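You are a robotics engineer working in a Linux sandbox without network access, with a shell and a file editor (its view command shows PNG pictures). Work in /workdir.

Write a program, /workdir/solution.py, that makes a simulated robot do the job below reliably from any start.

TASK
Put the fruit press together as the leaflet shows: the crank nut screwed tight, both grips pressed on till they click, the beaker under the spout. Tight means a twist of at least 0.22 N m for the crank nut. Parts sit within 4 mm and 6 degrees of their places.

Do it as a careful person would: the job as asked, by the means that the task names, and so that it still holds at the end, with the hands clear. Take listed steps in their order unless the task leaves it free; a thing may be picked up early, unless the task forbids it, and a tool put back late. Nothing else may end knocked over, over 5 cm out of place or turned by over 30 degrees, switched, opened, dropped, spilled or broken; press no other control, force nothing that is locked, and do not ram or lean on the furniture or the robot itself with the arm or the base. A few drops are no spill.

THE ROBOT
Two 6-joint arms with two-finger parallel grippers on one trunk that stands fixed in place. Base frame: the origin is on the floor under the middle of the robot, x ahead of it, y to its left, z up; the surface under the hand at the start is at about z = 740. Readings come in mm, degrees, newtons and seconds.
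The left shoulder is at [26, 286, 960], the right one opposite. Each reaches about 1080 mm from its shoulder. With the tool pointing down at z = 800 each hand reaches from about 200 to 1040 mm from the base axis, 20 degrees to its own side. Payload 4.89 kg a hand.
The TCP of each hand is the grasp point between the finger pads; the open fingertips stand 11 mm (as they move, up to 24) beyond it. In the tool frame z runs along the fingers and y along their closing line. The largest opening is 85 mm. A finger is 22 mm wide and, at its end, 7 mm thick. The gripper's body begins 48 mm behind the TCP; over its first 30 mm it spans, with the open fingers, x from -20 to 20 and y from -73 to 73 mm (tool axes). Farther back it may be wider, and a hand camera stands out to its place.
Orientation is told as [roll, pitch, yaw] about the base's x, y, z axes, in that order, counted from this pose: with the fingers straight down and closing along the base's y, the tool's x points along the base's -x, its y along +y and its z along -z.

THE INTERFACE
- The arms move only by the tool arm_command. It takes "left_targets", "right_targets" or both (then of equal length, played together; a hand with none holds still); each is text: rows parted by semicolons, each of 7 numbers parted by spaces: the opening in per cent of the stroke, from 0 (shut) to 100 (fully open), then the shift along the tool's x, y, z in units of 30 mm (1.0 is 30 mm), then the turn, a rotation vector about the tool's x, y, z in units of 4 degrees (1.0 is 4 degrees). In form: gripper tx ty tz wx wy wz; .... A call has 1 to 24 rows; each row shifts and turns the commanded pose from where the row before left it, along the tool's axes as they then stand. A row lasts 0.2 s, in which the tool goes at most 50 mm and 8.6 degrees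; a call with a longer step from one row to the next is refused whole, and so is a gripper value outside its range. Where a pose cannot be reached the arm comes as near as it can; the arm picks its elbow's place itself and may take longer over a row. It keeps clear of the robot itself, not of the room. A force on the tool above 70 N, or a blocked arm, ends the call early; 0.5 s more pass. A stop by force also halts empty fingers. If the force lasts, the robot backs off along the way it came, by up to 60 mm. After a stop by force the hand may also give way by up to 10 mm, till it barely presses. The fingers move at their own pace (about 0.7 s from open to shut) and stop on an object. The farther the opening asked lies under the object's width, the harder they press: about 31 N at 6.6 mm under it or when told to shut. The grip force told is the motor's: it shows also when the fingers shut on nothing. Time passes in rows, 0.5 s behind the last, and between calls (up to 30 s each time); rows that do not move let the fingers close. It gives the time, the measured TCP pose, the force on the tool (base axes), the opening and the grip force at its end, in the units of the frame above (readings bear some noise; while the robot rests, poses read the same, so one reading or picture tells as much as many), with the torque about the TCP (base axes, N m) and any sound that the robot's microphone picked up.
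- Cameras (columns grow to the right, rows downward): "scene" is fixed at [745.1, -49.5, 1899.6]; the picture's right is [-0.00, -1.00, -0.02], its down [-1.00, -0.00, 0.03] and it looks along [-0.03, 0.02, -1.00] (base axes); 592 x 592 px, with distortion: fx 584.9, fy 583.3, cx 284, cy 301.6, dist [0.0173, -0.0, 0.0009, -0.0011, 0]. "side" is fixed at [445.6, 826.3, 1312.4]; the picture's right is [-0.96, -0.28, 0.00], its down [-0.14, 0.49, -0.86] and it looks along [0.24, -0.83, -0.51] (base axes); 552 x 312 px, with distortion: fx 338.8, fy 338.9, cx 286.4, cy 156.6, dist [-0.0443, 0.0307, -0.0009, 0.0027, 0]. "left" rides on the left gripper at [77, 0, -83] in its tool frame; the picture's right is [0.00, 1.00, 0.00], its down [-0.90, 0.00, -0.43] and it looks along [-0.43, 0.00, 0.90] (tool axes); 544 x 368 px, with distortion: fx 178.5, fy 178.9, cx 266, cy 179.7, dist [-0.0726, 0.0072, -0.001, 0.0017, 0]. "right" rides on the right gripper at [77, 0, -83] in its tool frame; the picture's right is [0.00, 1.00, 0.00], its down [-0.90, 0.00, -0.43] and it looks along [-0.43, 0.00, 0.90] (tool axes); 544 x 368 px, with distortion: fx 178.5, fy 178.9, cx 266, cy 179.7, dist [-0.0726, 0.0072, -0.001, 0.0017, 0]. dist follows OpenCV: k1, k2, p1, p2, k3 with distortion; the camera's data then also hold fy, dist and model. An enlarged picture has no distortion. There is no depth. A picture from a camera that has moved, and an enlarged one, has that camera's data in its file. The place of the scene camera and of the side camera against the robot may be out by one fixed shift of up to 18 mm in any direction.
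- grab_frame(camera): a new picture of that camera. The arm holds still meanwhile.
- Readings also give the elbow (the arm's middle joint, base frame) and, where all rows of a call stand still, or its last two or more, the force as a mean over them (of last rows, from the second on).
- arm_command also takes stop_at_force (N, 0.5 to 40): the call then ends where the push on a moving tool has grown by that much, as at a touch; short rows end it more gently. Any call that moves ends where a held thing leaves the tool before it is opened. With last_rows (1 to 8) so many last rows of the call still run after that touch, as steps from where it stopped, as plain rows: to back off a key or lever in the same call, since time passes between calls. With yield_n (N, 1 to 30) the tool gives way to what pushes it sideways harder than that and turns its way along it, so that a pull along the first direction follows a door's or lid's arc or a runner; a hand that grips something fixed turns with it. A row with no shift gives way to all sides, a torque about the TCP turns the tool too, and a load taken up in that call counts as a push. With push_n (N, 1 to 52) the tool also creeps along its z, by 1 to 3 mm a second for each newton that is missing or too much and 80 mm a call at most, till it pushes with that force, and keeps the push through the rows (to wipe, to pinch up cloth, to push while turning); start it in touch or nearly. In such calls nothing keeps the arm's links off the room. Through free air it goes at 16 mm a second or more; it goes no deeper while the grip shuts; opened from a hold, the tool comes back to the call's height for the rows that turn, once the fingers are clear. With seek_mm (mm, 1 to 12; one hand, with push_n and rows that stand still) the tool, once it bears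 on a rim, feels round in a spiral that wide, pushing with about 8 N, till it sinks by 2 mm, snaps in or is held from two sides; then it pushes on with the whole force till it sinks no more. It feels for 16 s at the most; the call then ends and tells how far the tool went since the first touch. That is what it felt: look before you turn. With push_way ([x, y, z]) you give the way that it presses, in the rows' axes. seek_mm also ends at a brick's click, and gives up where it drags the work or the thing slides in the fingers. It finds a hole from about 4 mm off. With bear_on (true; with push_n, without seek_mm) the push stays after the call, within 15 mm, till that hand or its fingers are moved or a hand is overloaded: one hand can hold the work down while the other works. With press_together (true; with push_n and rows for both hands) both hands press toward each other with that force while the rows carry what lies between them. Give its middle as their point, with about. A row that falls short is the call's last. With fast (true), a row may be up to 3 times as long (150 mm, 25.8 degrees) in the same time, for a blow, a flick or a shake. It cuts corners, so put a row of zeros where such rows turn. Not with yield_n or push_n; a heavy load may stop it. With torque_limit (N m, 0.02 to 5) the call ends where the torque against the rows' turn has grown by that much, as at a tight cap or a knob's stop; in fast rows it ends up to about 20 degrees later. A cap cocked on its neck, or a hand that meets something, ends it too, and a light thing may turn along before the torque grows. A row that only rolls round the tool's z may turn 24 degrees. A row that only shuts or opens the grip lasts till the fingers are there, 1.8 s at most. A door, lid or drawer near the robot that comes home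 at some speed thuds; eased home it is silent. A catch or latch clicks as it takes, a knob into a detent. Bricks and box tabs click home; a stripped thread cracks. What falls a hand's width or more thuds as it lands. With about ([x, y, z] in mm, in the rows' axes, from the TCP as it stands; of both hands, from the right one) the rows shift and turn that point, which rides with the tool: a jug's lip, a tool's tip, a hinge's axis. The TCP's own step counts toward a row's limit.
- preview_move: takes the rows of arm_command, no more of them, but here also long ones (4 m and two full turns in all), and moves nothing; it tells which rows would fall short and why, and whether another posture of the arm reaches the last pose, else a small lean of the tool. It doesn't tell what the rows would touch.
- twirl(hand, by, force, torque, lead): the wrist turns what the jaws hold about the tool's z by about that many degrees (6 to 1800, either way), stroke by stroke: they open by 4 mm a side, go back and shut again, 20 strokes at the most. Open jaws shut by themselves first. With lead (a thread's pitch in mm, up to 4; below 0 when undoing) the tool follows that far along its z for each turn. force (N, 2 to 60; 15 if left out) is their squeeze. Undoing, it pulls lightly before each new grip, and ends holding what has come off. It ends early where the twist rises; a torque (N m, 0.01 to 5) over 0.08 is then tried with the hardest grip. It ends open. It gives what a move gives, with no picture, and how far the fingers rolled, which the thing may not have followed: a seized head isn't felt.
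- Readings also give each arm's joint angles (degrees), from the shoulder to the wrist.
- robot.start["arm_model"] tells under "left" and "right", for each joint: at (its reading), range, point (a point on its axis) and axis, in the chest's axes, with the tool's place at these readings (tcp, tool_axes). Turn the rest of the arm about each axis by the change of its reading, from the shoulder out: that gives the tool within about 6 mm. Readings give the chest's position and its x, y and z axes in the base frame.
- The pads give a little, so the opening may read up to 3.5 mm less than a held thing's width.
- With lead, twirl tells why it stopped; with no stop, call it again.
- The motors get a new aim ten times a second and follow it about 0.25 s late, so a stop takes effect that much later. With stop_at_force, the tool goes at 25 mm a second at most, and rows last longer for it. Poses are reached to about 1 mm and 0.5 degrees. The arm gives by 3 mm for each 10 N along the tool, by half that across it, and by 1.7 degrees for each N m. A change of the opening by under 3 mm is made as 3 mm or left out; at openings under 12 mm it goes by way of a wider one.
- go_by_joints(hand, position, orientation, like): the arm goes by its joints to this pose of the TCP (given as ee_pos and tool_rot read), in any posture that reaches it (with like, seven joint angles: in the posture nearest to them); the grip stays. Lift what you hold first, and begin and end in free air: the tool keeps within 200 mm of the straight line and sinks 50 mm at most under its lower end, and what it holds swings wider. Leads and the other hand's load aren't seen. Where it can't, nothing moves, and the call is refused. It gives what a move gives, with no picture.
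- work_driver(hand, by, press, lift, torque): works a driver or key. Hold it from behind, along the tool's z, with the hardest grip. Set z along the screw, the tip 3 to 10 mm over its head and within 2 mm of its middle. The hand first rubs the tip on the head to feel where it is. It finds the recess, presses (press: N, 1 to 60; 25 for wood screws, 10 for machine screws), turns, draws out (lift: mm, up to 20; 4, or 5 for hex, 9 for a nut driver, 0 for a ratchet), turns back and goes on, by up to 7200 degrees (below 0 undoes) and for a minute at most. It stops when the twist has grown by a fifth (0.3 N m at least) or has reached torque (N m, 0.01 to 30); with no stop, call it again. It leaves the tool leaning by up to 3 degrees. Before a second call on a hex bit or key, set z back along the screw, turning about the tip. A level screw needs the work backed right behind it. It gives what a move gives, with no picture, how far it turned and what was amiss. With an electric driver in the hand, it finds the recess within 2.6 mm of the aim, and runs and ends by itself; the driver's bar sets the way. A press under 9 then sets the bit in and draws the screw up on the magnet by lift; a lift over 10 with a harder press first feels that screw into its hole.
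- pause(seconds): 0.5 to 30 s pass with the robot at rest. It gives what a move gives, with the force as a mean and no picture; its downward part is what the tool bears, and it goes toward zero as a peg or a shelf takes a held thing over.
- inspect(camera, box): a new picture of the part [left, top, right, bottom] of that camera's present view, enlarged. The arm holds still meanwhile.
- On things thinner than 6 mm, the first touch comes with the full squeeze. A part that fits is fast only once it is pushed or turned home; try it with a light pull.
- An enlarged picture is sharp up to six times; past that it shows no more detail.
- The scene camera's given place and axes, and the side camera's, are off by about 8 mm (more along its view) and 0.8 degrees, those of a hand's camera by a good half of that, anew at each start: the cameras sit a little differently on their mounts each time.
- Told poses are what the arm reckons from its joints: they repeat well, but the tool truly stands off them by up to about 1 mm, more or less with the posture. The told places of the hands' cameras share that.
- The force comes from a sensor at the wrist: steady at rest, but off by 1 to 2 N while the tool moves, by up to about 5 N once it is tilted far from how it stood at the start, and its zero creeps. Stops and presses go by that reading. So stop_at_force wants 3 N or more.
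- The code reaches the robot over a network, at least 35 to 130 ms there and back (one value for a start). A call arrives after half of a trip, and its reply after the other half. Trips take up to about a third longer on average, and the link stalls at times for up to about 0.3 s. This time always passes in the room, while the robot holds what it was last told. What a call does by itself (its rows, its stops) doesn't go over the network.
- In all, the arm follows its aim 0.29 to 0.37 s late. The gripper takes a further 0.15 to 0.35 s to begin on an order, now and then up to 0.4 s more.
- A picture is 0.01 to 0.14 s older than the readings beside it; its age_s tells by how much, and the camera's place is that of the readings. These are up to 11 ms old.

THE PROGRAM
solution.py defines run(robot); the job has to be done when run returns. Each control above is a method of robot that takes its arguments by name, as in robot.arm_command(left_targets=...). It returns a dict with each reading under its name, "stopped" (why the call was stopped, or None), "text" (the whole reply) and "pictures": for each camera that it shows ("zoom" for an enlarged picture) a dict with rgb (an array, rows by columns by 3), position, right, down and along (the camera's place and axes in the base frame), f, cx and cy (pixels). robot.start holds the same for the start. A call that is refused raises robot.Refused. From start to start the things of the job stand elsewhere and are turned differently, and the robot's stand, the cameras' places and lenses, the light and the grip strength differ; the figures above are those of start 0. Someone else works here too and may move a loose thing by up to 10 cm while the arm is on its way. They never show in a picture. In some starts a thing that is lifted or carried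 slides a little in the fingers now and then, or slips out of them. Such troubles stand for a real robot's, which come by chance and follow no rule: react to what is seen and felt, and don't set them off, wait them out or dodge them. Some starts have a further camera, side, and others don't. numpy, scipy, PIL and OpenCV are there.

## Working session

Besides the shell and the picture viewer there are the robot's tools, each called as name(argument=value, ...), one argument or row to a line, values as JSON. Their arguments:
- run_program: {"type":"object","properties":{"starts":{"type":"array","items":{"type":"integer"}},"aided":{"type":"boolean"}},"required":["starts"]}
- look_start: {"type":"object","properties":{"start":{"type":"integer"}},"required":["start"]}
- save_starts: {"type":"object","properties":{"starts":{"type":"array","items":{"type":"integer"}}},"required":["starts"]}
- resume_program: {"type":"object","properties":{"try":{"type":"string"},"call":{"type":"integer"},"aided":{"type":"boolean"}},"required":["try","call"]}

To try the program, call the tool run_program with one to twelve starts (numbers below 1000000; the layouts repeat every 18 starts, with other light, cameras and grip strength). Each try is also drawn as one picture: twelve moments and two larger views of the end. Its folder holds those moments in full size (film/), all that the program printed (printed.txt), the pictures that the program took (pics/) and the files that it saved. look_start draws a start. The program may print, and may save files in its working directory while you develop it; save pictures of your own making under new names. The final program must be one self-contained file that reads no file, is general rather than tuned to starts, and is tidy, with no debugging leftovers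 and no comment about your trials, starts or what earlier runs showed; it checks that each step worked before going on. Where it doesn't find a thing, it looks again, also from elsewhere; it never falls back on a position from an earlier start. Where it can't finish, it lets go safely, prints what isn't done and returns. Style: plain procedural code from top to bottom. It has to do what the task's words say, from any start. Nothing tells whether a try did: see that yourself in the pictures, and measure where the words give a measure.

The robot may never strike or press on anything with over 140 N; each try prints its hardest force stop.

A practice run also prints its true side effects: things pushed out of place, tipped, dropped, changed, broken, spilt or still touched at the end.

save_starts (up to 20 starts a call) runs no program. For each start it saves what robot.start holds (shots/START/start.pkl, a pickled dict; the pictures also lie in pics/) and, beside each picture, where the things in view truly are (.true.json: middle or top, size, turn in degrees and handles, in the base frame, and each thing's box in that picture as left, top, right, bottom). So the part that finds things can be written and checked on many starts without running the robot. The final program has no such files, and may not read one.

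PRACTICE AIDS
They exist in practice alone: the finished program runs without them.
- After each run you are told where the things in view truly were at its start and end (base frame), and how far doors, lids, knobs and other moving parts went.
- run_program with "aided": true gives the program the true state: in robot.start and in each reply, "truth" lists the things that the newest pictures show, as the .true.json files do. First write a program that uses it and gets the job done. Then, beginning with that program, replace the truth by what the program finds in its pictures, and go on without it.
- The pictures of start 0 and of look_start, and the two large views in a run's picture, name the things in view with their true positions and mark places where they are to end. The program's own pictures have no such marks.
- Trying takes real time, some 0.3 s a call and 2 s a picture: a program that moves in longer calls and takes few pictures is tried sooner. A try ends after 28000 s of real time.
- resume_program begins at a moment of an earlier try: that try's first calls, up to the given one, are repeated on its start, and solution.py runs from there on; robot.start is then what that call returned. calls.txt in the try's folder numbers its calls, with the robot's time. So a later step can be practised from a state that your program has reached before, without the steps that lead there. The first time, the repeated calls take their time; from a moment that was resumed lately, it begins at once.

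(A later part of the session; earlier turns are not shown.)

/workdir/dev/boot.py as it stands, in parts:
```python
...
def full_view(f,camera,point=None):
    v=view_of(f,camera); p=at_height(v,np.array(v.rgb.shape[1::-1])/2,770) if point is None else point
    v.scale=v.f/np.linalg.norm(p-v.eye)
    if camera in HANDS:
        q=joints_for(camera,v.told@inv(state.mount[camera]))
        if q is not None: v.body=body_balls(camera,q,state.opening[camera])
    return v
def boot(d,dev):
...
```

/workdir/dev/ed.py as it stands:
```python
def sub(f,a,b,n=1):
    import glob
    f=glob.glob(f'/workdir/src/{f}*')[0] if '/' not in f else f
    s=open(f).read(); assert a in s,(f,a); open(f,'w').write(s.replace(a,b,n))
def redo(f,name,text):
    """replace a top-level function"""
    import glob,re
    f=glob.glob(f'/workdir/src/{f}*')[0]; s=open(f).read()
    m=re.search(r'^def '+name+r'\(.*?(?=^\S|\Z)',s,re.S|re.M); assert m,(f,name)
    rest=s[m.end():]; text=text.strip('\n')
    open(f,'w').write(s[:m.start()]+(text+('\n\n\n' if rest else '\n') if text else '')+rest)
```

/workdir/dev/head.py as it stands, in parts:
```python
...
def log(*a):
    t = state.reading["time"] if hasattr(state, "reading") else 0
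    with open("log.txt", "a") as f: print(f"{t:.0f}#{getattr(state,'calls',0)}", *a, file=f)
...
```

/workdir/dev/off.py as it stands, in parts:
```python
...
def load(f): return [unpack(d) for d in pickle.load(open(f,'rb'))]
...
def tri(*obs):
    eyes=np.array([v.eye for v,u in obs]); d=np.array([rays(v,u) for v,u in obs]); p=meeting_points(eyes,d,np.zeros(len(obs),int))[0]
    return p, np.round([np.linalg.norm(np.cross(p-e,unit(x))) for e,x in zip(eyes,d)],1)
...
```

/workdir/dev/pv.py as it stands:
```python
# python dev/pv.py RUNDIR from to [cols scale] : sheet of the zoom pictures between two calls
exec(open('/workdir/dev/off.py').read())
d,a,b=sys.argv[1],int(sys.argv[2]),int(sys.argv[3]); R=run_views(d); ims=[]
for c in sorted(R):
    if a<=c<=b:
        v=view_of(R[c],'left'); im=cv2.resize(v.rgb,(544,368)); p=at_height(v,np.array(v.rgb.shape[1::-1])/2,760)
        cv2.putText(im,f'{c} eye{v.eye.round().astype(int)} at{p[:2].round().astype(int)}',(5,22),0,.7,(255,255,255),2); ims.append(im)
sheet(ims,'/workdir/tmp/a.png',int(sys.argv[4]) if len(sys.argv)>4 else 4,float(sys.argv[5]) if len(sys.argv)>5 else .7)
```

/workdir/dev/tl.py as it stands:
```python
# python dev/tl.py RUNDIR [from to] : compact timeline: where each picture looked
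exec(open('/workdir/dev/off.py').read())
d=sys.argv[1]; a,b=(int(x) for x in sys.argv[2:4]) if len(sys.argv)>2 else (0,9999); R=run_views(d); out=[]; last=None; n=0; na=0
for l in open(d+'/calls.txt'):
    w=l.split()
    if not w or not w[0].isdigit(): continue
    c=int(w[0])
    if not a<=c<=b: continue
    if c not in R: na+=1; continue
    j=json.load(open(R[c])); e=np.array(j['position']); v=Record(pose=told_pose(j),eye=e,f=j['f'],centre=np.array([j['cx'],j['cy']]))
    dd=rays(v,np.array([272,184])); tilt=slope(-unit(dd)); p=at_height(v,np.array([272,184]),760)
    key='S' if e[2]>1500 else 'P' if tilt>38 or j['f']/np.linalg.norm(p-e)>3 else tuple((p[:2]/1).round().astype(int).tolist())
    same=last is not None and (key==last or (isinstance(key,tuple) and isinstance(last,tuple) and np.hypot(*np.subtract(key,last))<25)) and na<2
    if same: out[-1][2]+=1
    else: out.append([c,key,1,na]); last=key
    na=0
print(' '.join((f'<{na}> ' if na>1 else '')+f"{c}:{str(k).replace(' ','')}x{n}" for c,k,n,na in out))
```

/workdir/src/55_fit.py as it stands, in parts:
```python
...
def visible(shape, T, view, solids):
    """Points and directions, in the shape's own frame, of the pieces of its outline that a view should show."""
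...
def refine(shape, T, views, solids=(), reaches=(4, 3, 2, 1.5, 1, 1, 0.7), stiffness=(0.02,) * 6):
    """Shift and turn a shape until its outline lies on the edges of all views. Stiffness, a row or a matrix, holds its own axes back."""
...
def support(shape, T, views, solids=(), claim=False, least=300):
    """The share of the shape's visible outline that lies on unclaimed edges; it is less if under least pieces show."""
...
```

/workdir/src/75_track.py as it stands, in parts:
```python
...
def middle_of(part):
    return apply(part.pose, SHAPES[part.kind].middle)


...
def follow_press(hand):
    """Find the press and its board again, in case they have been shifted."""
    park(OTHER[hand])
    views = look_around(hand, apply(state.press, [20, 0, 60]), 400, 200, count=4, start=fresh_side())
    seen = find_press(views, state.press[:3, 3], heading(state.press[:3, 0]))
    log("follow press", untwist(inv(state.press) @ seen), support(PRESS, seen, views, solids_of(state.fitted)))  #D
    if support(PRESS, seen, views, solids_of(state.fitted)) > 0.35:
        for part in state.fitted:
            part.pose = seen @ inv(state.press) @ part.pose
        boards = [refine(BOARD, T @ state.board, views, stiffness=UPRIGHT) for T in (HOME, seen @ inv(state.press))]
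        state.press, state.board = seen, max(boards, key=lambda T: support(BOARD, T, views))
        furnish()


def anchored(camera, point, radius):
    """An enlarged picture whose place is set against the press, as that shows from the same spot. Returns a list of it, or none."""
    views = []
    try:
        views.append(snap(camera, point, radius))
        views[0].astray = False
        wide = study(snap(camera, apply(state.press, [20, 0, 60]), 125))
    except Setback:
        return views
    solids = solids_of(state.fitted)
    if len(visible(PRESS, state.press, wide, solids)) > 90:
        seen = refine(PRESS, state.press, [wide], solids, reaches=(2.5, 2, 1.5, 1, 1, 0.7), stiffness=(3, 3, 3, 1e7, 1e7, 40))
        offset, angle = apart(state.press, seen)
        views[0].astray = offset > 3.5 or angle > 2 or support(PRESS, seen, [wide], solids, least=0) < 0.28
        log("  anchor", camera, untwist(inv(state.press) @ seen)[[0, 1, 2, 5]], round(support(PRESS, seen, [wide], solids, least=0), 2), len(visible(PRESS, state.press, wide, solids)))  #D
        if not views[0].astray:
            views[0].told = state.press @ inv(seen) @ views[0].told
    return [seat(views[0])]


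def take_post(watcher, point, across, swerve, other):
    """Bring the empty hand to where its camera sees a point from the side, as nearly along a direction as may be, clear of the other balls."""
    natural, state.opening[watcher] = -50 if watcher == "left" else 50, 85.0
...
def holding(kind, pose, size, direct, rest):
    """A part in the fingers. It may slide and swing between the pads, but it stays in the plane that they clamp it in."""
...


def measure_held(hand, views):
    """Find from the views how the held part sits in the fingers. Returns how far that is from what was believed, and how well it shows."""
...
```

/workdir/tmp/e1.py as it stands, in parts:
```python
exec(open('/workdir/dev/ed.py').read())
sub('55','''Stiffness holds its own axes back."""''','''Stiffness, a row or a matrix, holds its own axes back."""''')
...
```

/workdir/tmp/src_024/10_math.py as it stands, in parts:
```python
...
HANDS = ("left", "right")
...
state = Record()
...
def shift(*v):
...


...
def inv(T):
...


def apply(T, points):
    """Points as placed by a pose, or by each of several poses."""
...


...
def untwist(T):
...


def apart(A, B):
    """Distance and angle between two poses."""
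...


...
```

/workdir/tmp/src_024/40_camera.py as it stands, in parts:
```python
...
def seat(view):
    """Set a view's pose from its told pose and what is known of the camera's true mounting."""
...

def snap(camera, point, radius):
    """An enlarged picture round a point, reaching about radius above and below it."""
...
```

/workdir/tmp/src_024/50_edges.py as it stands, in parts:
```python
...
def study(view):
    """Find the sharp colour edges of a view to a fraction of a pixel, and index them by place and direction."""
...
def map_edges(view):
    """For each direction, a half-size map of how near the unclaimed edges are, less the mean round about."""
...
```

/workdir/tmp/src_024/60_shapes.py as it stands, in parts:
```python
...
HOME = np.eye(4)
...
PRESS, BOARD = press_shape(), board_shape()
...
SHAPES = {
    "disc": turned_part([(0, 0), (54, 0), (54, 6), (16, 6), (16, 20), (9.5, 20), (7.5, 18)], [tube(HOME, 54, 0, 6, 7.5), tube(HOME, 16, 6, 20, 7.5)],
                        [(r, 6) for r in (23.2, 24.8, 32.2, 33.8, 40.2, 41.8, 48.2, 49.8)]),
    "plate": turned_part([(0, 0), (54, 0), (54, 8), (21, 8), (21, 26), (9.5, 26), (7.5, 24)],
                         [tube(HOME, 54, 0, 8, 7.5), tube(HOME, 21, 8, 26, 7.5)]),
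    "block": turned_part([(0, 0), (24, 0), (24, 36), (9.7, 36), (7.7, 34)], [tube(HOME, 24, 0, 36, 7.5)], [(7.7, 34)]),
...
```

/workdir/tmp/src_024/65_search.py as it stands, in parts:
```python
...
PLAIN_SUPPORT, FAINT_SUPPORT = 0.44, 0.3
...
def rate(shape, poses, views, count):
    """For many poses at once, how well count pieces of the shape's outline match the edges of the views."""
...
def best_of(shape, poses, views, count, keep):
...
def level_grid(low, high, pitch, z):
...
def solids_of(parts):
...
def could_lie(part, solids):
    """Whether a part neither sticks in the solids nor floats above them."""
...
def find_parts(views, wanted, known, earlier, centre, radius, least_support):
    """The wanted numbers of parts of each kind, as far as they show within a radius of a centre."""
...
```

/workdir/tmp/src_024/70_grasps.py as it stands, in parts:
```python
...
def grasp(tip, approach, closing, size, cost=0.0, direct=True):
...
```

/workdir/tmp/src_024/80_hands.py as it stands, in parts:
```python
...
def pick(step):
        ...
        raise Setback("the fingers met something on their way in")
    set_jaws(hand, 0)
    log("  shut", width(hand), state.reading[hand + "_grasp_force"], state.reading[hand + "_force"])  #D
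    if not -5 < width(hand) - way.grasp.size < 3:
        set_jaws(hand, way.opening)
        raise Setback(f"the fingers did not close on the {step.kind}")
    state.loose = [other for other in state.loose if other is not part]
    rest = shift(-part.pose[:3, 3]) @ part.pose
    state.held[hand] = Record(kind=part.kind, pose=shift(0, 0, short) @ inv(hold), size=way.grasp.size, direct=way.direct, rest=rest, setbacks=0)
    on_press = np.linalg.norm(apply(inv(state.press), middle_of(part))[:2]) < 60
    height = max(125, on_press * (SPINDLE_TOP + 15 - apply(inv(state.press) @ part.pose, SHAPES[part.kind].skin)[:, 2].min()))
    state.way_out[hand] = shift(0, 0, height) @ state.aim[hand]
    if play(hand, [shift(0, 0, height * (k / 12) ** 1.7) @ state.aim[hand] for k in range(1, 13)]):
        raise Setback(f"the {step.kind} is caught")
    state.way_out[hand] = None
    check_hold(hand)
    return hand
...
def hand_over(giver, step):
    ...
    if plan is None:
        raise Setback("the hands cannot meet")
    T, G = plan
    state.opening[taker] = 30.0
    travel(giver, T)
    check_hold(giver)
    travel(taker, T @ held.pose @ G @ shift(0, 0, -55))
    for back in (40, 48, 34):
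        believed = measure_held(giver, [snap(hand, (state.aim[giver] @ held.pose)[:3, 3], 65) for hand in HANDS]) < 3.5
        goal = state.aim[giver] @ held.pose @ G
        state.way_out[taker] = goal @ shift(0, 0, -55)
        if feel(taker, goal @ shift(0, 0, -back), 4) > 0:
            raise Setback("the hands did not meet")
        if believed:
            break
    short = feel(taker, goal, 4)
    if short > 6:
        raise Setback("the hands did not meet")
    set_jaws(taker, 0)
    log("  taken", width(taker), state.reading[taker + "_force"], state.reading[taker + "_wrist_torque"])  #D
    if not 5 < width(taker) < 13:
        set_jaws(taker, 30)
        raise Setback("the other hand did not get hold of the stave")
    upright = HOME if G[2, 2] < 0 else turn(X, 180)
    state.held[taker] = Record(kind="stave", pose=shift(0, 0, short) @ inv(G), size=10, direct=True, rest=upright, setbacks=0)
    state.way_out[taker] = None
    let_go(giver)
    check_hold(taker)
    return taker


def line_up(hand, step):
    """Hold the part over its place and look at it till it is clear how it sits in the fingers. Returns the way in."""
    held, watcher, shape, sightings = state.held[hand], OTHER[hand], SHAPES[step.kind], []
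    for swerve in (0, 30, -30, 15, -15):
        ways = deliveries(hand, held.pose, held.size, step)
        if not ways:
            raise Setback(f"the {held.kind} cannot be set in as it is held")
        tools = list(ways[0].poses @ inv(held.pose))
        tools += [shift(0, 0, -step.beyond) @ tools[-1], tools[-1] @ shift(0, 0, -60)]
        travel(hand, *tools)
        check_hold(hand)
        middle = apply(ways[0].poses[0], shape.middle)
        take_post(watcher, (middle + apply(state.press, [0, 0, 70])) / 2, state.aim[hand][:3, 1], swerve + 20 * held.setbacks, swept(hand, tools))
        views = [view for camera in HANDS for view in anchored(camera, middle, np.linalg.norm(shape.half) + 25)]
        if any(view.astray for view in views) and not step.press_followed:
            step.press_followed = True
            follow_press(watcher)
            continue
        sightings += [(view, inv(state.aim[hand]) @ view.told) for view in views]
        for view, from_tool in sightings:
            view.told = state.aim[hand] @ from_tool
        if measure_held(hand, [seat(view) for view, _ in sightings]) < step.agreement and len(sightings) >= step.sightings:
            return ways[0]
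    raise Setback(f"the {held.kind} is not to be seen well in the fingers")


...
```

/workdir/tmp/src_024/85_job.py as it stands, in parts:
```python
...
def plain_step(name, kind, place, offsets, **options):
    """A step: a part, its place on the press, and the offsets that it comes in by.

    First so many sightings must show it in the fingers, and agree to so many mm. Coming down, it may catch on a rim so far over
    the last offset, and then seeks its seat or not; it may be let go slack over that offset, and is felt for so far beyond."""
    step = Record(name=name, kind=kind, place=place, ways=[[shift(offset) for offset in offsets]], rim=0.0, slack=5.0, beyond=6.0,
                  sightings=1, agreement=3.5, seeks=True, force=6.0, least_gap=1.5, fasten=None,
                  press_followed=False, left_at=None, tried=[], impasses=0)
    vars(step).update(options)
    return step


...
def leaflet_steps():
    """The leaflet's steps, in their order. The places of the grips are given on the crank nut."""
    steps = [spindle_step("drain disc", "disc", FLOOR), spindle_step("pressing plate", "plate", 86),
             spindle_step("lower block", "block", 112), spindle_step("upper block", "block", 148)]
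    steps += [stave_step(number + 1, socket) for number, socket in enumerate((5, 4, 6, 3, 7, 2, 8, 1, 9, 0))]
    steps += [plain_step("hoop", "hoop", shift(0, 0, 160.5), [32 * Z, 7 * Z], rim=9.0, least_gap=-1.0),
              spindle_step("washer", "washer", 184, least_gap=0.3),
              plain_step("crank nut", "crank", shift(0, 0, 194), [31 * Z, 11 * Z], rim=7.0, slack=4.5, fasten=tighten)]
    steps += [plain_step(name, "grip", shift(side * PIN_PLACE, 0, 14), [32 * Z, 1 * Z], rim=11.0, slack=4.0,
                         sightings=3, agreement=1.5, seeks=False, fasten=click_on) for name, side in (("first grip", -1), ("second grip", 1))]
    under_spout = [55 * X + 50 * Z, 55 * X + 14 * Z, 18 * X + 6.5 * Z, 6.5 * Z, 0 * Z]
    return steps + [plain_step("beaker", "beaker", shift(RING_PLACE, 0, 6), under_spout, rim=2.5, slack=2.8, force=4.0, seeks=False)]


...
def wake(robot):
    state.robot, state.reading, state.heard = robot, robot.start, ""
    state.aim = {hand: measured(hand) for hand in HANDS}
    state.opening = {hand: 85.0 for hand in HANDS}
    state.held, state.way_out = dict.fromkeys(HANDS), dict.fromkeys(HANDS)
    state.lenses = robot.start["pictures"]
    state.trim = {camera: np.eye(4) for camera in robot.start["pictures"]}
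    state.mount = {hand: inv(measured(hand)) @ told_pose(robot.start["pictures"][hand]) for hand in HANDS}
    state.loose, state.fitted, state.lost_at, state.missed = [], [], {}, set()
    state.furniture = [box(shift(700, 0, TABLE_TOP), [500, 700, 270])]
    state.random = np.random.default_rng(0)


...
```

```bash
cd /workdir; export OMP_NUM_THREADS=1; cat > tmp/b5.py <<'E'
exec(open('/workdir/dev/boot.py').read())
for st,cs in ((112,((94,'left'),(96,'right'),(134,'left'),(136,'right'),(163,'left'),(165,'right'),(208,'left'),(210,'right'),(226,'left'),(228,'right'),(242,'left'),(244,'right'))),(115,((332,'left'),(334,'right'),(357,'left'),(359,'right')))):
    R,_,ref=boot(f'/workdir/runs/023_start{st}',f'/workdir/runs/024_start{st}')
    state.trim,state.press,state.board=pickle.load(open(f'/workdir/tmp/boot023_{st}.pkl','rb')); state.fitted=[]
    for h in HANDS: print(h,'trim',untwist(state.trim[h]),'dev run',untwist(ref.trim[h]))
    print('press',state.press[:3,3],ref.press[:3,3])
    for c,cam in cs:
        state.opening[cam]=85 if cam=='left' else 40; wide=study(full_view(R[c],cam,apply(state.press,[20,0,60])))
        res=[]; t=time.time()
        for x,y in itertools.product((-4,-2,0,2,4),repeat=2):
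            seen=refine(PRESS,state.press@shift(x,y,0),[wide],[],reaches=(2.5,2,1.5,1,1,0.7),stiffness=(3,3,3,1e7,1e7,40))
            res.append((support(PRESS,seen,[wide],[],least=0),untwist(inv(state.press)@seen)))
        res.sort(key=lambda r:-r[0]); t=time.time()-t
        map_edges(wide); t2=time.time()
        P=best_of(PRESS,np.array([state.press@shift(x,y,0) for x,y in itertools.product(np.arange(-6,6.1,1),repeat=2)]),[wide],400,1)[0]
        seen=refine(PRESS,P,[wide],[],reaches=(2.5,2,1.5,1,1,0.7),stiffness=(3,3,3,1e7,1e7,40))
        print(st,c,cam,round(res[0][0],2),res[0][1],'| rate',untwist(inv(state.press)@seen),round(support(PRESS,seen,[wide],[],least=0),2),round(t,1),round(time.time()-t2,2))
E
python tmp/b5.py; cat src/45_calibrate.py; grep -h " bench " runs/02[124]*/log.txt | cut -c1-120
```

```text
left trim [ 4.   -0.94  3.07 -0.18  0.12 -0.4 ] dev run [ 4.54 -1.25  3.4  -0.19  0.05 -0.4 ]
right trim [-4.21 -5.58  4.54 -0.01  0.52 -0.34] dev run [-4.05 -6.03  4.75 -0.02  0.49 -0.36]
press [750.76 129.65 752.01] [750.85 129.61 751.57]
112 94 left 0.55 [ 1.48 -0.24  0.49 -0.   -0.   -0.19] | rate [ 1.19 -0.26  0.56 -0.   -0.   -0.28] 0.55 0.3 0.01
112 96 right 0.62 [-1.89  1.89  0.23  0.    0.    0.32] | rate [-1.89  1.89  0.23  0.    0.    0.32] 0.62 0.3 0.01
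112 134 left 0.54 [ 1.45 -0.37  0.47 -0.   -0.   -0.15] | rate [ 1.1  -0.38  0.43 -0.   -0.   -0.17] 0.55 0.3 0.01
112 136 right 0.61 [-1.55  2.14  0.66  0.    0.    0.07] | rate [-1.55  2.14  0.66  0.    0.    0.07] 0.61 0.3 0.01
112 163 left 0.53 [ 1.46 -0.36  0.36 -0.   -0.   -0.1 ] | rate [ 1.24 -0.33  0.28 -0.   -0.   -0.09] 0.54 0.3 0.01
112 165 right 0.57 [-1.64  2.1   0.48 -0.    0.   -0.15] | rate [-1.64  2.1   0.48 -0.    0.   -0.15] 0.57 0.3 0.01
112 208 left 0.46 [ 1.53 -0.7   0.88 -0.   -0.   -0.23] | rate [ 1.41 -0.73  0.94 -0.   -0.   -0.36] 0.47 0.3 0.01
112 210 right 0.51 [-1.73  2.12  0.4   0.    0.    0.01] | rate [-1.73  2.12  0.4   0.    0.    0.01] 0.51 0.3 0.01
112 226 left 0.52 [ 1.4  -0.41  0.72 -0.   -0.    0.25] | rate [ 1.34 -0.41  0.71  0.   -0.    0.16] 0.52 0.3 0.01
112 228 right 0.49 [-1.71  2.15  0.22  0.   -0.    0.13] | rate [-1.17  2.25  0.52  0.    0.    0.11] 0.49 0.2 0.01
112 242 left 0.46 [ 1.43 -0.84  0.44 -0.   -0.   -0.28] | rate [ 1.38 -0.87  0.63 -0.    0.   -0.21] 0.46 0.3 0.01
112 244 right 0.5 [-1.6   2.13  0.43  0.   -0.    0.13] | rate [-1.15  2.05  0.61  0.    0.    0.09] 0.5 0.3 0.01
left trim [ 4.83  6.62  1.12 -0.07  0.48  0.31] dev run [ 4.52  6.48  1.04 -0.09  0.53  0.32]
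right trim [ 6.52 -0.19  2.83 -0.19  0.45  0.35] dev run [ 6.23  0.05  2.86 -0.17  0.51  0.35]
press [799.68  79.61 752.41] [799.75  79.68 752.26]
115 332 left 0.33 [ 0.28  0.41 -0.82  0.    0.    0.  ] | rate [ 0.28  0.41 -0.82  0.    0.    0.  ] 0.33 0.3 0.02
115 334 right 0.24 [ 0.12 -1.81  1.7  -0.   -0.    0.06] | rate [ 0.05 -1.46  1.58 -0.   -0.   -0.07] 0.24 0.2 0.01
115 357 left 0.42 [-0.09  0.   -0.43 -0.    0.   -0.04] | rate [-0.09  0.   -0.43 -0.    0.   -0.04] 0.42 0.3 0.01
115 359 right 0.32 [ 0.1  -1.07  1.59  0.   -0.   -0.29] | rate [ 0.19 -1.3   1.62 -0.   -0.   -0.05] 0.32 0.2 0.01

# ---------------------------------------------------------------- true mounting of the cameras

def meeting_points(eyes, directions, track):
    """For each track, the point nearest to all of its rays."""
    d = unit(directions)
    across = np.eye(3) - d[:, :, None] * d[:, None, :]
    A, b = np.zeros((track.max() + 1, 3, 3)) + 1e-9 * np.eye(3), np.zeros((track.max() + 1, 3, 1))
    np.add.at(A, track, across)
    np.add.at(b, track, across @ eyes[:, :, None])
    return np.linalg.solve(A, b)[:, :, 0]


def feature_tracks(views):
    """Sightings of spots that show in three views or more: view number, pixel and spot number of each."""
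    sift, matcher = cv2.SIFT_create(1000, contrastThreshold=0.02, enable_precise_upscale=True), cv2.BFMatcher()
    found = [sift.detectAndCompute(cv2.cvtColor(view.rgb, cv2.COLOR_RGB2GRAY), None) for view in views]
    seen_in = np.concatenate([np.full(len(keys), i) for i, (keys, _) in enumerate(found)])
    pixels = np.array([key.pt for keys, _ in found for key in keys])
    first, links = np.searchsorted(seen_in, range(len(views))), []
    for i, j in itertools.combinations(range(len(views)), 2):
        if min(len(found[i][0]), len(found[j][0])) < 10:
            continue
        matches = matcher.knnMatch(found[i][1], found[j][1], k=2)
        good = np.array([(first[i] + m.queryIdx, first[j] + m.trainIdx) for m, n in matches if m.distance < 0.7 * n.distance])
        if len(good) < 8:
            continue
        normal = unit(np.cross(rays(views[i], pixels[good[:, 0]]), rays(views[j], pixels[good[:, 1]])))
        miss = normal @ (views[j].eye - views[i].eye)
        links += list(good[(np.abs(miss) < 40) & (np.abs(miss - np.median(miss)) < 6)])
    if not links:
        raise Setback("the cameras see nothing in common")
    graph = sparse.coo_matrix((np.ones(len(links)), np.transpose(links)), shape=(len(pixels),) * 2)
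    track = sparse.csgraph.connected_components(graph, directed=False)[1]
    count = np.bincount(track)
    views_count = np.bincount(np.unique(np.c_[track, seen_in], axis=0)[:, 0])
    keep = ((count >= 3) & (count == views_count))[track]
    return seen_in[keep], pixels[keep], np.unique(track[keep], return_inverse=True)[1]


def calibrate(views):
    """Bundle adjustment: find how each camera really sits, such that the rays to the same spots meet."""
    seen_in, pixels, track = feature_tracks(views)
    cameras = sorted({view.camera for view in views})
    owner = np.array([cameras.index(view.camera) for view in views])
    doubt = [[5, 5, 9] + [0.5] * 3 if camera in HANDS else [15] * 3 + [1] * 3 for camera in cameras]
    doubt = np.ravel(doubt + [[0.2] * 3 + [0.03] * 3 if view.camera in HANDS else [0.01] * 6 for view in views])
    f = np.array([view.f for view in views])[seen_in, None]
    sight = np.c_[(pixels - np.array([view.centre for view in views])[seen_in]) / f, np.ones(len(f))]
    values = np.zeros(len(doubt))
    for tolerance in (8, 4, 2, 1, 1, 0.7, 0.7, 0.7):
        parts = values.reshape(-1, 6)
        poses = np.array([view.told @ twist(parts[k] + own) for view, k, own in zip(views, owner, parts[len(cameras):])])[seen_in]
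        R, eyes = poses[:, :3, :3], poses[:, :3, 3]
        spots = meeting_points(eyes, np.einsum("nij,nj->ni", R, sight), track)
        p = np.einsum("nji,nj->ni", R, spots[track] - eyes)
        depth = np.maximum(p[:, 2:], 50)
        miss = f * (p[:, :2] / depth - sight[:, :2])
        worst = np.zeros(len(spots))
        np.maximum.at(worst, track, np.linalg.norm(miss, axis=1))
        trust = (np.abs(spots[track, 2] - 860) < 190) / (1 + (worst[track] / tolerance / 2) ** 2) / tolerance
        lens = np.concatenate([np.broadcast_to(np.eye(2), (len(p), 2, 2)), -(p[:, :2] / depth)[:, :, None]], 2)
        lens *= (f / depth * trust[:, None])[:, :, None]
        by_view = np.concatenate([-lens, np.radians(np.cross(lens, p[:, None]))], 2)
        J = np.zeros((len(p), 2, len(parts), 6))
        J[np.arange(len(p)), :, owner[seen_in]] = J[np.arange(len(p)), :, len(cameras) + seen_in] = by_view
        J, by_spot = J.reshape(len(p), 2, -1), lens @ R.transpose(0, 2, 1)
        spot_block, mixed = np.zeros((len(spots), 3, 3)) + 1e-6 * np.eye(3), np.zeros((len(spots), 3, len(values)))
        np.add.at(spot_block, track, by_spot.transpose(0, 2, 1) @ by_spot)
        np.add.at(mixed, track, by_spot.transpose(0, 2, 1) @ J)
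        J = (J - by_spot @ np.linalg.solve(spot_block, mixed)[track]).reshape(-1, len(values))
        normal = J.T @ J + np.diag(doubt**-2.0)
        values -= np.linalg.solve(normal, J.T @ (miss * trust[:, None]).ravel() + values / doubt**2)
    for camera, v in zip(cameras, values.reshape(-1, 6)):
        state.trim[camera] = twist(v)
    for view in views:
        seat(view)
    spread = np.sqrt(np.diag(np.linalg.inv(normal))).reshape(-1, 6)
    return max(spread[cameras.index(hand), :3].max() for hand in HANDS if hand in cameras)

117#78 bench scene [804. 100. 752.] 0.38768917239275047 0.5913246869488905 40 [799.6  79.6 751.6] 179.8140181671058
111#82 bench scene [552.  80. 752.] 0.3839138906027827 0.5752958683605349 42 [549.9  80.5 751.4] 179.8703490192031
106#82 bench scene [660.  32. 752.] 0.32824674555010963 0.562678691310615 42 [649.6  30.3 751.3] 179.86778634294305
113#76 bench scene [812. -12. 752.] 0.4413059195255801 0.550404835920635 39 [800.  -20.2 752. ] -179.87170965649932
112#82 bench scene [460.  16. 752.] 0.36315904942588734 0.5946380245217485 42 [450.8  30.  751.4] 179.75320411651506
113#81 bench scene [552.  32. 752.] 0.3573909261345322 0.5670373329105981 42 [549.4  29.8 751.3] 179.86615797448403
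115#82 bench scene [436.  24. 752.] 0.2991866590821512 0.5893577310934187 42 [450.3  30.3 751.7] 179.97143036526697
113#82 bench scene [456.  56. 752.] 0.3446854406995546 0.5879488099348261 42 [449.4  29.7 751.4] 179.99460932880518
109#78 bench scene [724. 120. 752.] 0.43035757466415087 0.5469339707675914 40 [750.5 129.9 751.4] -179.88989730171969
115#82 bench scene [464.  40. 752.] 0.32215056541636633 0.5973112345351471 42 [449.8  30.5 751.5] 179.90058660254684
110#82 bench scene [524.  92. 752.] 0.30641336964670657 0.5936831187214785 42 [549.6  79.7 751.8] -179.92608019239665
112#82 bench scene [480.  84. 752.] 0.31151623392643757 0.5772781150925274 42 [499.7  80.7 751.7] -179.85487280721003
108#81 bench scene [552.  44. 752.] 0.35036036957079 0.5794292705145963 42 [549.8  30.5 750.6] 179.88512059461945
113#80 bench scene [700.  64. 752.] 0.342787163752365 0.6128674376146088 41 [699.9  80.  752.2] 179.91989559401856
114#82 bench scene [460.  24. 752.] 0.3627574363896836 0.6190288957847423 42 [449.6  30.2 751.6] -179.86266585336617
114#82 bench scene [468.  92. 752.] 0.3172786285040787 0.5675526638205973 42 [449.9  80.4 751.4] -179.85442619579888
110#82 bench scene [500.  80. 752.] 0.3279345506791875 0.5736332827684625 42 [499.5  79.9 751.3] -179.97208465657778
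111#76 bench scene [812. -20. 752.] 0.3758815304657742 0.5505245736172919 39 [799.6 -20.6 752.3] -179.720842083555
113#80 bench scene [728.  28. 752.] 0.39574223703269734 0.5668536682730007 41 [749.9  30.  751.6] 179.8656374415533
107#78 bench scene [736. 124. 752.] 0.48933352221605086 0.5207745656161546 40 [750.8 129.6 751.6] -179.97721036813797
110#78 bench scene [800.  76. 752.] 0.35655362519279804 0.5613806126026379 40 [799.8  79.7 752.3] 179.85804803148105
```

```bash
cd /workdir; cat > tmp/st3.py <<'E'
import glob,re,numpy as np
np.set_printoptions(precision=2,suppress=True,linewidth=200)
for f in sorted(glob.glob('runs/02[124]_start*/log.txt')):
    out=[]
    for cam in ('left','right'):
        a=np.array([[float(x) for x in (m.group(1).split()+[m.group(2)])] for m in re.finditer(r'anchor '+cam+r' \[(.*?)\] (\S+)',open(f).read())])
        out.append(f"{np.median(a[:,:3],0)} max {np.linalg.norm(a[:,:3],axis=1).max():.1f} sup {np.percentile(a[:,4],[0,5,50])}")
    print(f[5:17],' | '.join(out))
E
python tmp/st3.py
```

```text
021_start24/ [0.1 0.2 0. ] max 1.7 sup [0.33 0.36 0.51] | [-0.2 -0.1 -0.1] max 1.7 sup [0.37 0.38 0.48]
021_start28/ [-0.4  0.2 -0.4] max 2.9 sup [0.33 0.39 0.48] | [0.2 0.  0.1] max 1.9 sup [0.38 0.39 0.52]
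021_start35/ [0.  0.3 0.5] max 1.6 sup [0.39 0.44 0.51] | [-0.5  0.2  0.1] max 1.3 sup [0.41 0.42 0.47]
021_start36/ [-0.6  0.3  0.4] max 1.3 sup [0.46 0.48 0.54] | [ 0.2 -0.2  0.2] max 1.2 sup [0.4  0.42 0.48]
021_start45/ [ 0.4 -0.1  0.6] max 1.2 sup [0.41 0.44 0.52] | [0.  0.1 0.1] max 1.6 sup [0.4  0.45 0.5 ]
021_start48/ [ 0.  -0.4  0.4] max 1.2 sup [0.33 0.4  0.5 ] | [-0.1  0.3  0.5] max 1.5 sup [0.43 0.45 0.49]
021_start50/ [0.1 0.5 0.2] max 1.2 sup [0.43 0.46 0.51] | [-0.2 -0.1  0.3] max 1.2 sup [0.33 0.44 0.52]
021_start56/ [-0.3 -0.5  0.6] max 1.3 sup [0.38 0.42 0.51] | [0.1 0.2 0.3] max 1.6 sup [0.41 0.43 0.49]
021_start62/ [ 0.1 -0.3  0.5] max 1.4 sup [0.36 0.39 0.5 ] | [0.4  0.   0.45] max 2.1 sup [0.37 0.38 0.47]
022_start63/ [ 0.1  0.2 -0.2] max 1.1 sup [0.4  0.41 0.5 ] | [-0.1  0.2  0.2] max 1.0 sup [0.36 0.39 0.48]
022_start64/ [-0.45  0.35  0.  ] max 2.4 sup [0.4  0.43 0.52] | [ 0.2 -0.1  0. ] max 0.9 sup [0.38 0.39 0.48]
022_start65/ [-0.5  0.4 -0.6] max 2.5 sup [0.32 0.39 0.47] | [0.2 0.2 0.2] max 1.4 sup [0.39 0.41 0.49]
022_start66/ [-0.45  0.55  0.2 ] max 2.0 sup [0.27 0.43 0.5 ] | [ 0.2 -0.4  0.4] max 1.8 sup [0.35 0.41 0.5 ]
022_start67/ [ 0.5  0.  -0.1] max 1.7 sup [0.39 0.42 0.51] | [-0.4  0.  -0.1] max 1.4 sup [0.28 0.39 0.48]
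022_start68/ [0.1 0.2 0.1] max 1.5 sup [0.44 0.45 0.54] | [-0.1  0.2  0.2] max 1.2 sup [0.32 0.39 0.49]
022_start69/ [-0.5   1.05 -0.3 ] max 1.9 sup [0.33 0.46 0.52] | [ 0.3 -0.2  0.1] max 1.8 sup [0.35 0.42 0.51]
022_start70/ [-0.7  0.5 -0.1] max 2.3 sup [0.35 0.42 0.51] | [ 0.1 -0.3  0.2] max 1.5 sup [0.4  0.41 0.49]
022_start72/ [-0.1  0.   0.3] max 1.4 sup [0.38 0.41 0.51] | [-0.2  0.   0.2] max 1.1 sup [0.36 0.4  0.46]
024_start111 [ 0.  -0.1  0.2] max 1.3 sup [0.35 0.42 0.49] | [0.1 0.4 0.5] max 1.8 sup [0.42 0.43 0.49]
024_start112 [ 0.6 -0.3  0.3] max 2.0 sup [0.28 0.34 0.46] | [-0.5  0.3  0.2] max 2.5 sup [0.23 0.25 0.43]
024_start115 [ 0.1   0.25 -0.3 ] max 2.4 sup [0.32 0.34 0.47] | [-0.4  0.1 -0.2] max 2.1 sup [0.34 0.42 0.5 ]
```

```bash
cd /workdir; export OMP_NUM_THREADS=1; cat > tmp/e2.py <<'E'
exec(open('/workdir/dev/ed.py').read())
redo('75','anchored','''
def anchored(camera, point, radius):
    """An enlarged picture whose place is set against the press, as that shows from the same spot. Returns a list of it, or none."""
    try:
        view, wide = snap(camera, point, radius), snap(camera, apply(state.press, [20, 0, 60]), 125)
    except Setback:
        return []
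    solids, view.anchored = solids_of(state.fitted), False
    if len(visible(PRESS, state.press, study(wide), solids)) > 90:
        nearby = np.array([shift(place) @ state.press for place in level_grid((-5, -5), (6, 6), 1, 0)])
        poses = [refine(PRESS, T, [wide], solids, reaches=(2.5, 2, 1.5, 1, 1, 0.7), stiffness=(3, 3, 3, 1e7, 1e7, 40))
                 for T in (inv(state.anchor[camera]) @ state.press, best_of(PRESS, nearby, [wide], 400, 1)[0])]
        scores = [support(PRESS, T, [wide], solids, least=0) for T in poses]
        seen = poses[int(scores[1] > scores[0] + 0.03)]
        offset, angle = apart(state.press, seen)
        view.anchored = offset < 5 and angle < 2 and max(scores) > 0.3
        log("  anchor", camera, untwist(inv(state.press) @ seen)[[0, 1, 2, 5]], round(max(scores), 2), round(scores[0], 2), len(visible(PRESS, state.press, wide, solids)))  #D
        if view.anchored:
            state.anchor[camera] = state.press @ inv(seen)
    view.told = state.anchor[camera] @ view.told
    return [seat(view)]
''')
sub('75','''        state.press, state.board = seen, max(boards, key=lambda T: support(BOARD, T, views))
''','''        state.press, state.board = seen, max(boards, key=lambda T: support(BOARD, T, views))
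        state.anchor = dict.fromkeys(HANDS, HOME)
''')
sub('85','''    state.held, state.way_out = dict.fromkeys(HANDS), dict.fromkeys(HANDS)
''','''    state.held, state.way_out, state.anchor = dict.fromkeys(HANDS), dict.fromkeys(HANDS), dict.fromkeys(HANDS, HOME)
''')
sub('80','''if any(view.astray for view in views) and not step.press_followed:''','''if not any(view.anchored for view in views) and not step.press_followed:''')
sub('80','''        if measure_held(hand, [seat(view) for view, _ in sightings]) < step.agreement and len(sightings) >= step.sightings:
''','''        jump, score = measure_held(hand, [seat(view) for view, _ in sightings])
        if jump < step.agreement and (score > step.plain or len(sightings) > 2):
''')
sub('80','''for hand in HANDS]) < 3.5''','''for hand in HANDS])[0] < 3.5''')
sub('80','''Record(kind=part.kind, pose=shift(0, 0, short) @ inv(hold), size=way.grasp.size, direct=way.direct, rest=rest, setbacks=0)''','''holding(part.kind, shift(0, 0, short) @ inv(hold), way.grasp.size, way.direct, rest)''')
sub('80','''Record(kind="stave", pose=shift(0, 0, short) @ inv(G), size=10, direct=True, rest=upright, setbacks=0)''','''holding("stave", shift(0, 0, short) @ inv(G), 10, True, upright)''')
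sub('85','''    First so many sightings must show it in the fingers, and agree to so many mm. Coming down, it may catch on a rim so far over
    the last offset, and then seeks its seat or not; it may be let go slack over that offset, and is felt for so far beyond."""''','''    First it must show in the fingers as was believed, to so many mm, and either so plainly or from more sides. Coming down, it may
    catch on a rim so far over the last offset, and then seeks its seat or not; it may be let go slack over that offset, and is felt
    for so far beyond."""''')
sub('85','sightings=1, agreement=3.5','agreement=3.5, plain=0.55')
sub('85','sightings=3, agreement=1.5','agreement=1.5, plain=1.0')
E
python tmp/e2.py; cat src/50_edges.py; python dev/tl.py runs/023_start112 900 1330
```

```text
# ---------------------------------------------------------------- edges in pictures

BINS = 12
ANGLE_WEIGHT = 3.5


def robot_depth(view):
    """For each block of 4 x 4 pixels of a picture, how far off the robot's own body is; infinite where it does not show."""
    height, breadth = view.rgb.shape[:2]
    body = view.body[np.linalg.norm(view.body[:, :3] - view.eye, axis=1) > view.body[:, 3] + 28]
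    offset, depth = body[:, :3] - view.eye, []
    tangent = (offset**2).sum(1) - (body[:, 3] + 1.5) ** 2
    for sight in unit(rays(view, np.mgrid[1.5:breadth + 1.5:4, 1.5:height + 1.5:4].T)):
        along = sight @ offset.T
        chord = along**2 - tangent
        depth.append(np.where((chord > 0) & (along > 0), along - np.sqrt(np.abs(chord)), np.inf).min(1, initial=np.inf))
    return np.array(depth, np.float32)


def masked(view, rows, columns):
    return np.isfinite(view.depth[rows // 4, columns // 4])


def study(view):
    """Find the sharp colour edges of a view to a fraction of a pixel, and index them by place and direction."""
    if hasattr(view, "tree"):
        return view
    image = cv2.GaussianBlur(view.rgb.astype(np.float32), (0, 0), 0.9)
    image = np.log(image + 30)
    grey = image.mean(2, keepdims=True)
    image = grey + 1.4 * (image - grey)
    gx, gy = (cv2.Scharr(image, -1, *order) / 32 for order in ((1, 0), (0, 1)))
    xx, xy, yy = (gx * gx).mean(2), (gx * gy).mean(2), (gy * gy).mean(2)
    strength = np.sqrt((xx + yy) / 2 + np.hypot((xx - yy) / 2, xy))
    angle = 0.5 * np.arctan2(cv2.GaussianBlur(2 * xy, (0, 0), 1.2), cv2.GaussianBlur(xx - yy, (0, 0), 1.2))
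    nx, ny = np.cos(angle), np.sin(angle)
    rows, columns = np.indices(strength.shape, np.float32)
    beside = {k: cv2.remap(strength, columns + k * nx, rows + k * ny, cv2.INTER_LINEAR, borderMode=cv2.BORDER_REPLICATE) for k in (-3, -1, 1, 3)}
    view.depth = robot_depth(view)
    peak = (strength >= beside[1]) & (strength > beside[-1])
    sharp = strength - np.minimum(beside[3], beside[-3]) / 2 - (beside[3] + beside[-3]) / 4
    peak &= sharp > 0.3 * strength
    weak, strong = peak & (sharp > 0.0045), peak & (sharp > 0.011)
    labels, _ = ndimage.label(weak, np.ones((3, 3)))
    kept = (np.bincount(labels[strong], minlength=labels.max() + 1) >= 3) & (np.bincount(labels.ravel()) >= 7)
    edge = weak & kept[labels]
    offset = 0.5 * (beside[1] - beside[-1])[edge] / (2 * strength - beside[1] - beside[-1])[edge]
    view.normals = np.c_[nx[edge], ny[edge]]
    view.cells = np.nonzero(edge)
    view.edges = np.c_[columns[edge], rows[edge]] + offset[:, None] * view.normals
    view.angles = angle[edge] % np.pi
    view.tree = cKDTree(edge_keys(view.edges, view.angles))
    view.claimed = np.zeros(len(view.edges), bool)
    map_edges(view)
    return view


def map_edges(view):
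    """For each direction, a half-size map of how near the unclaimed edges are, less the mean round about."""
    blur, maps = max(1.2, 1.25 * view.scale), []
    covered = masked(view, *np.indices(view.rgb.shape[:2])[:, ::2, ::2])
    for k in range(BINS):
        alike = (np.abs((view.angles - k * np.pi / BINS + np.pi / 2) % np.pi - np.pi / 2) < 1.1 * np.pi / BINS) & ~view.claimed
        free = np.ones(covered.shape, np.uint8)
        free[view.cells[0][alike] // 2, view.cells[1][alike] // 2] = 0
        close = np.exp(-np.minimum(cv2.distanceTransform(free, cv2.DIST_L2, 3), 50) / blur)
        maps.append(close - cv2.blur(close, (int(10 * blur) | 1,) * 2))
    view.pull = np.where(covered, -128, np.rint(100 * np.array(maps))).astype(np.int8)


def edge_keys(pixels, angles):
    return np.c_[pixels, ANGLE_WEIGHT * np.cos(2 * angles), ANGLE_WEIGHT * np.sin(2 * angles)]

901:(777,457)x1 <7> 909:Px1 910:(740,123)x1 911:Px2 <6> 919:(837,104)x1 920:(740,122)x1 921:Px2 924:(679,-304)x3 <2> 931:Px1 <2> 934:(675,-310)x7 948:(576,-327)x3 <2> 955:Px1 <6> 962:Px3 965:(746,146)x1 <3> 969:(744,141)x2 973:(726,112)x2 <4> 980:Px3 983:(747,146)x1 <6> 990:Px3 993:(746,147)x1 <6> 1000:Px3 1003:(747,146)x1 <5> 1009:Px3 1012:(748,147)x1 <4> 1017:(549,101)x3 <2> 1024:(545,100)x1 <5> 1030:(905,68)x1 1031:(736,122)x1 1032:Px2 <8> 1042:(684,75)x1 1043:(715,127)x1 1044:Px2 <10> 1056:(841,150)x1 1057:(739,130)x1 1059:(644,-222)x3 <2> 1066:Px1 <7> 1074:Px2 1076:(739,208)x1 1077:(729,120)x1 <2> 1080:Px2 1082:(726,211)x1 1083:(728,118)x1 <5> 1089:Px2 1091:(705,252)x1 1092:(726,126)x1 1093:Px2 1095:(705,252)x1 1096:(726,126)x1 1098:(635,323)x7 1112:(565,386)x7 1126:(639,327)x3 1132:(638,268)x7 1146:(562,263)x3 1152:(561,326)x12 1176:(558,354)x2 1180:(940,417)x3 1186:(941,632)x3 <3> 1194:(771,263)x3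 1200:(772,541)x3 1206:(573,541)x3 1212:(573,260)x3 <2> 1219:(939,-160)x3 1225:(940,-381)x3 1231:(765,-11)x3 1237:(768,-290)x3 1243:(569,-286)x3 1249:(568,-8)x3 1255:Sx12 1268:(563,326)x3 1274:(630,326)x7 1288:(568,266)x7 1302:(945,404)x3 1308:(941,628)x3 1314:(775,253)x3 1320:(775,534)x3 1326:(576,534)x3
```

```bash
cd /workdir; export OMP_NUM_THREADS=1; python dev/pv.py runs/023_start112 1219 1266 6 0.55
```

```text
(no output)
```

View /workdir/tmp/a.png

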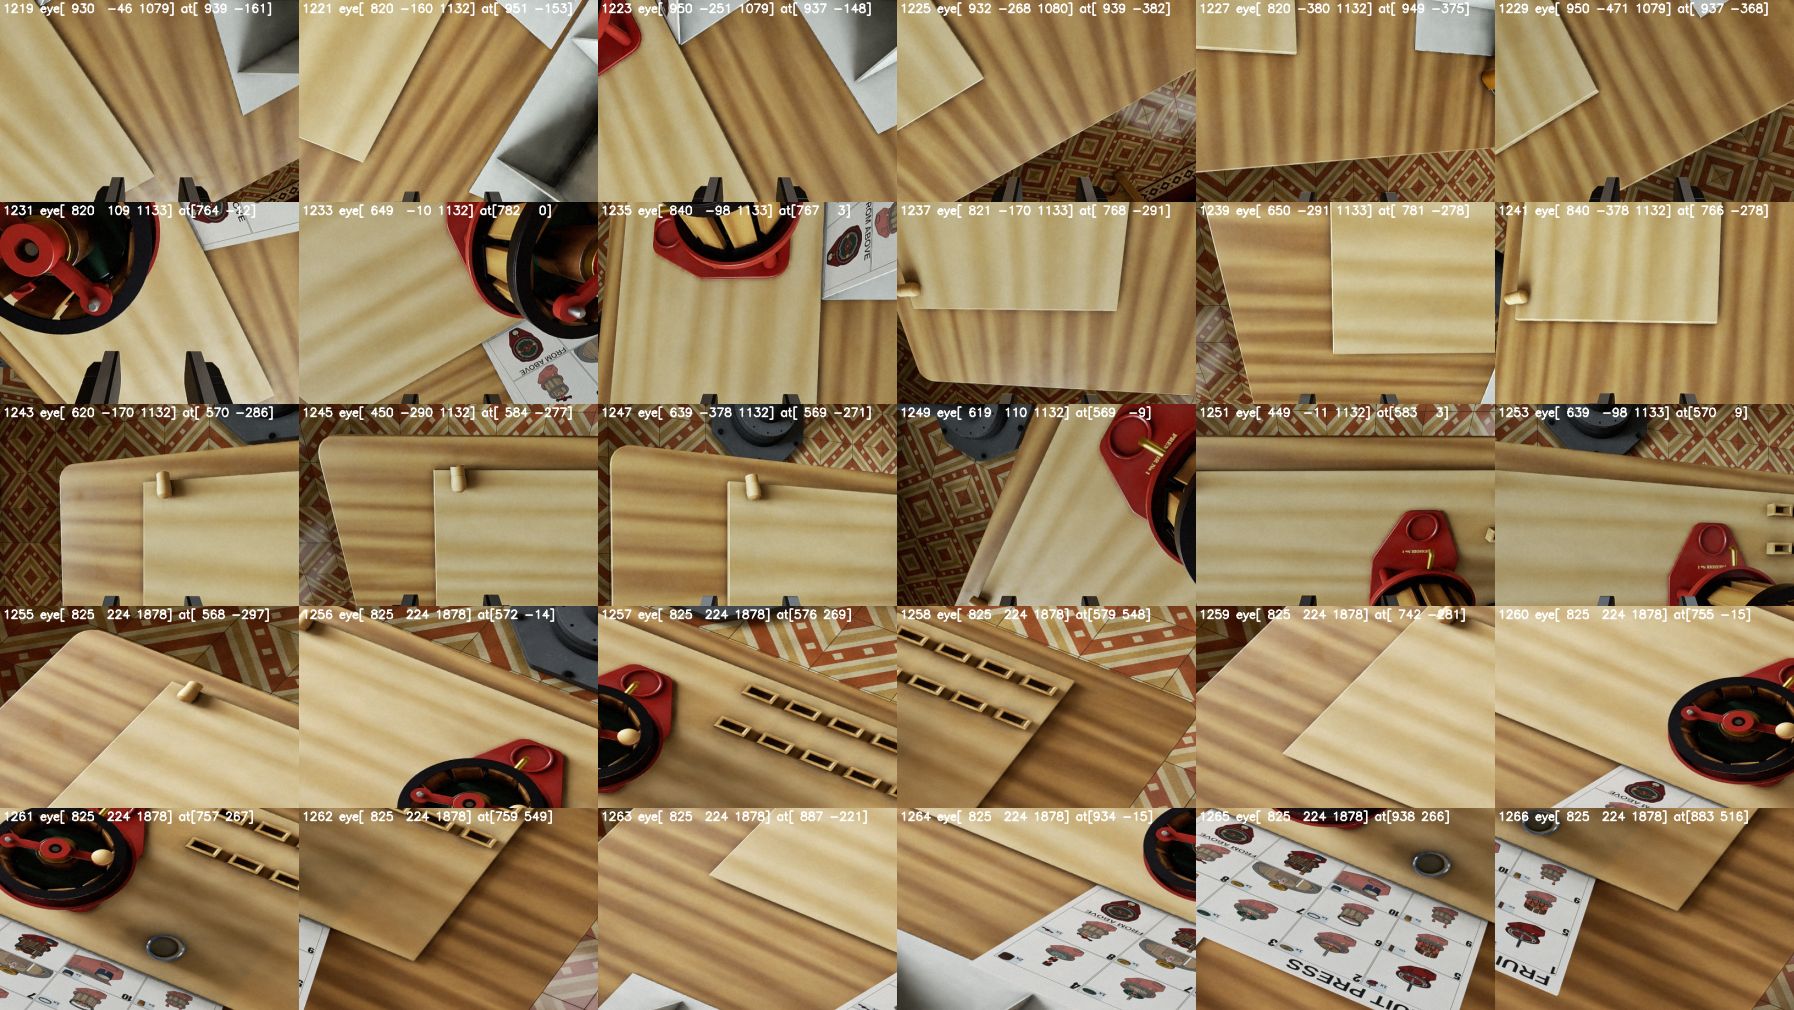

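```bash
cd /workdir; export OMP_NUM_THREADS=1; cat > tmp/b6.py <<'E'
exec(open('/workdir/dev/boot.py').read())
exec(open('/workdir/src/85_job.py').read().split('def deliver')[0].split('# ---------------------------------------------------------------- the job')[1])
R,_,ref=boot('/workdir/runs/023_start112','/workdir/runs/024_start112')
state.trim,state.press,state.board=pickle.load(open('/workdir/tmp/boot023_112.pkl','rb'))
steps=leaflet_steps(); state.fitted=[Record(kind=s.kind,pose=state.press@s.place) for s in steps[:17]]
state.missed={'grip'}; state.opening={h:85. for h in HANDS}
def get(): return [full_view(R[c],'left' if c<1218 else 'right' if c<1255 else 'scene') for c in sorted(R) if 1180<=c<=1266]
if __name__=='__main__':
    views=get(); t=time.time()
    og=guesses
    def guesses(kind,views,solids,places,inside):
        g=og(kind,views,solids,places,inside)
        if kind=='grip':
            for T in g:
                F=refine(SHAPES[kind],T,views,solids); print('  guess',apply(T,SHAPES[kind].middle),T[:3,2],round(float(rate(SHAPES[kind],T[None],views,60)[0]),2),'->',apply(F,SHAPES[kind].middle),round(support(SHAPES[kind],F,views,solids),2),could_lie(Record(kind=kind,pose=F),solids))
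        return g
    f=find_parts(views,{'grip':1,'beaker':1},state.fitted,[],state.board[:3,3],725,FAINT_SUPPORT)
    print([(p.kind,middle_of(p),round(p.score,2)) for p in f],time.time()-t)
    V={c:full_view(R[c],'right') for c in (1243,1245,1247)}
    print(tri((V[1243],np.array([163,485-404])/.55),(V[1245],np.array([458-299,478-404])/.55),(V[1247],np.array([753-598,487-404])/.55)), V[1243].rgb.shape)
E
python tmp/b6.py
```

```text
  guess [ 538.43 -264.14  761.3 ] [0.98 0.09 0.15] 0.41 -> [ 537.22 -263.84  759.47] 0.69 False
  guess [ 534.9  -263.96  760.93] [-0.99 -0.14 -0.06] 0.25 -> [ 534.7  -264.29  760.33] 0.37 False
  guess [ 917.28 -479.58  747.78] [ 0.99 -0.01  0.16] 0.22 -> [ 918.13 -481.1   743.73] 0.39 False
  guess [565.12 330.58 766.01] [-0.01  1.    0.08] 0.22 -> [565.06 330.62 764.76] 0.43 True
  guess [ 985.6  -388.94  748.67] [-0.    0.99  0.12] 0.22 -> [ 986.54 -389.77  745.54] 0.38 False
  guess [ 988.28 -351.59  746.77] [-0.01  0.99  0.11] 0.22 -> [ 988.97 -350.87  745.33] 0.35 False
  guess [565.52 391.64 764.36] [0.   0.99 0.11] 0.2 -> [565.1  392.27 764.18] 0.34 True
[('beaker', array([821.63, 321.62, 773.12]), np.float64(0.46)), ('grip', array([565.06, 330.62, 764.76]), np.float64(0.43))] 12.035863161087036
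(array([ 534.98, -264.73,  763.14]), array([0.1, 0.1, 0.2])) (371, 544, 3)
```

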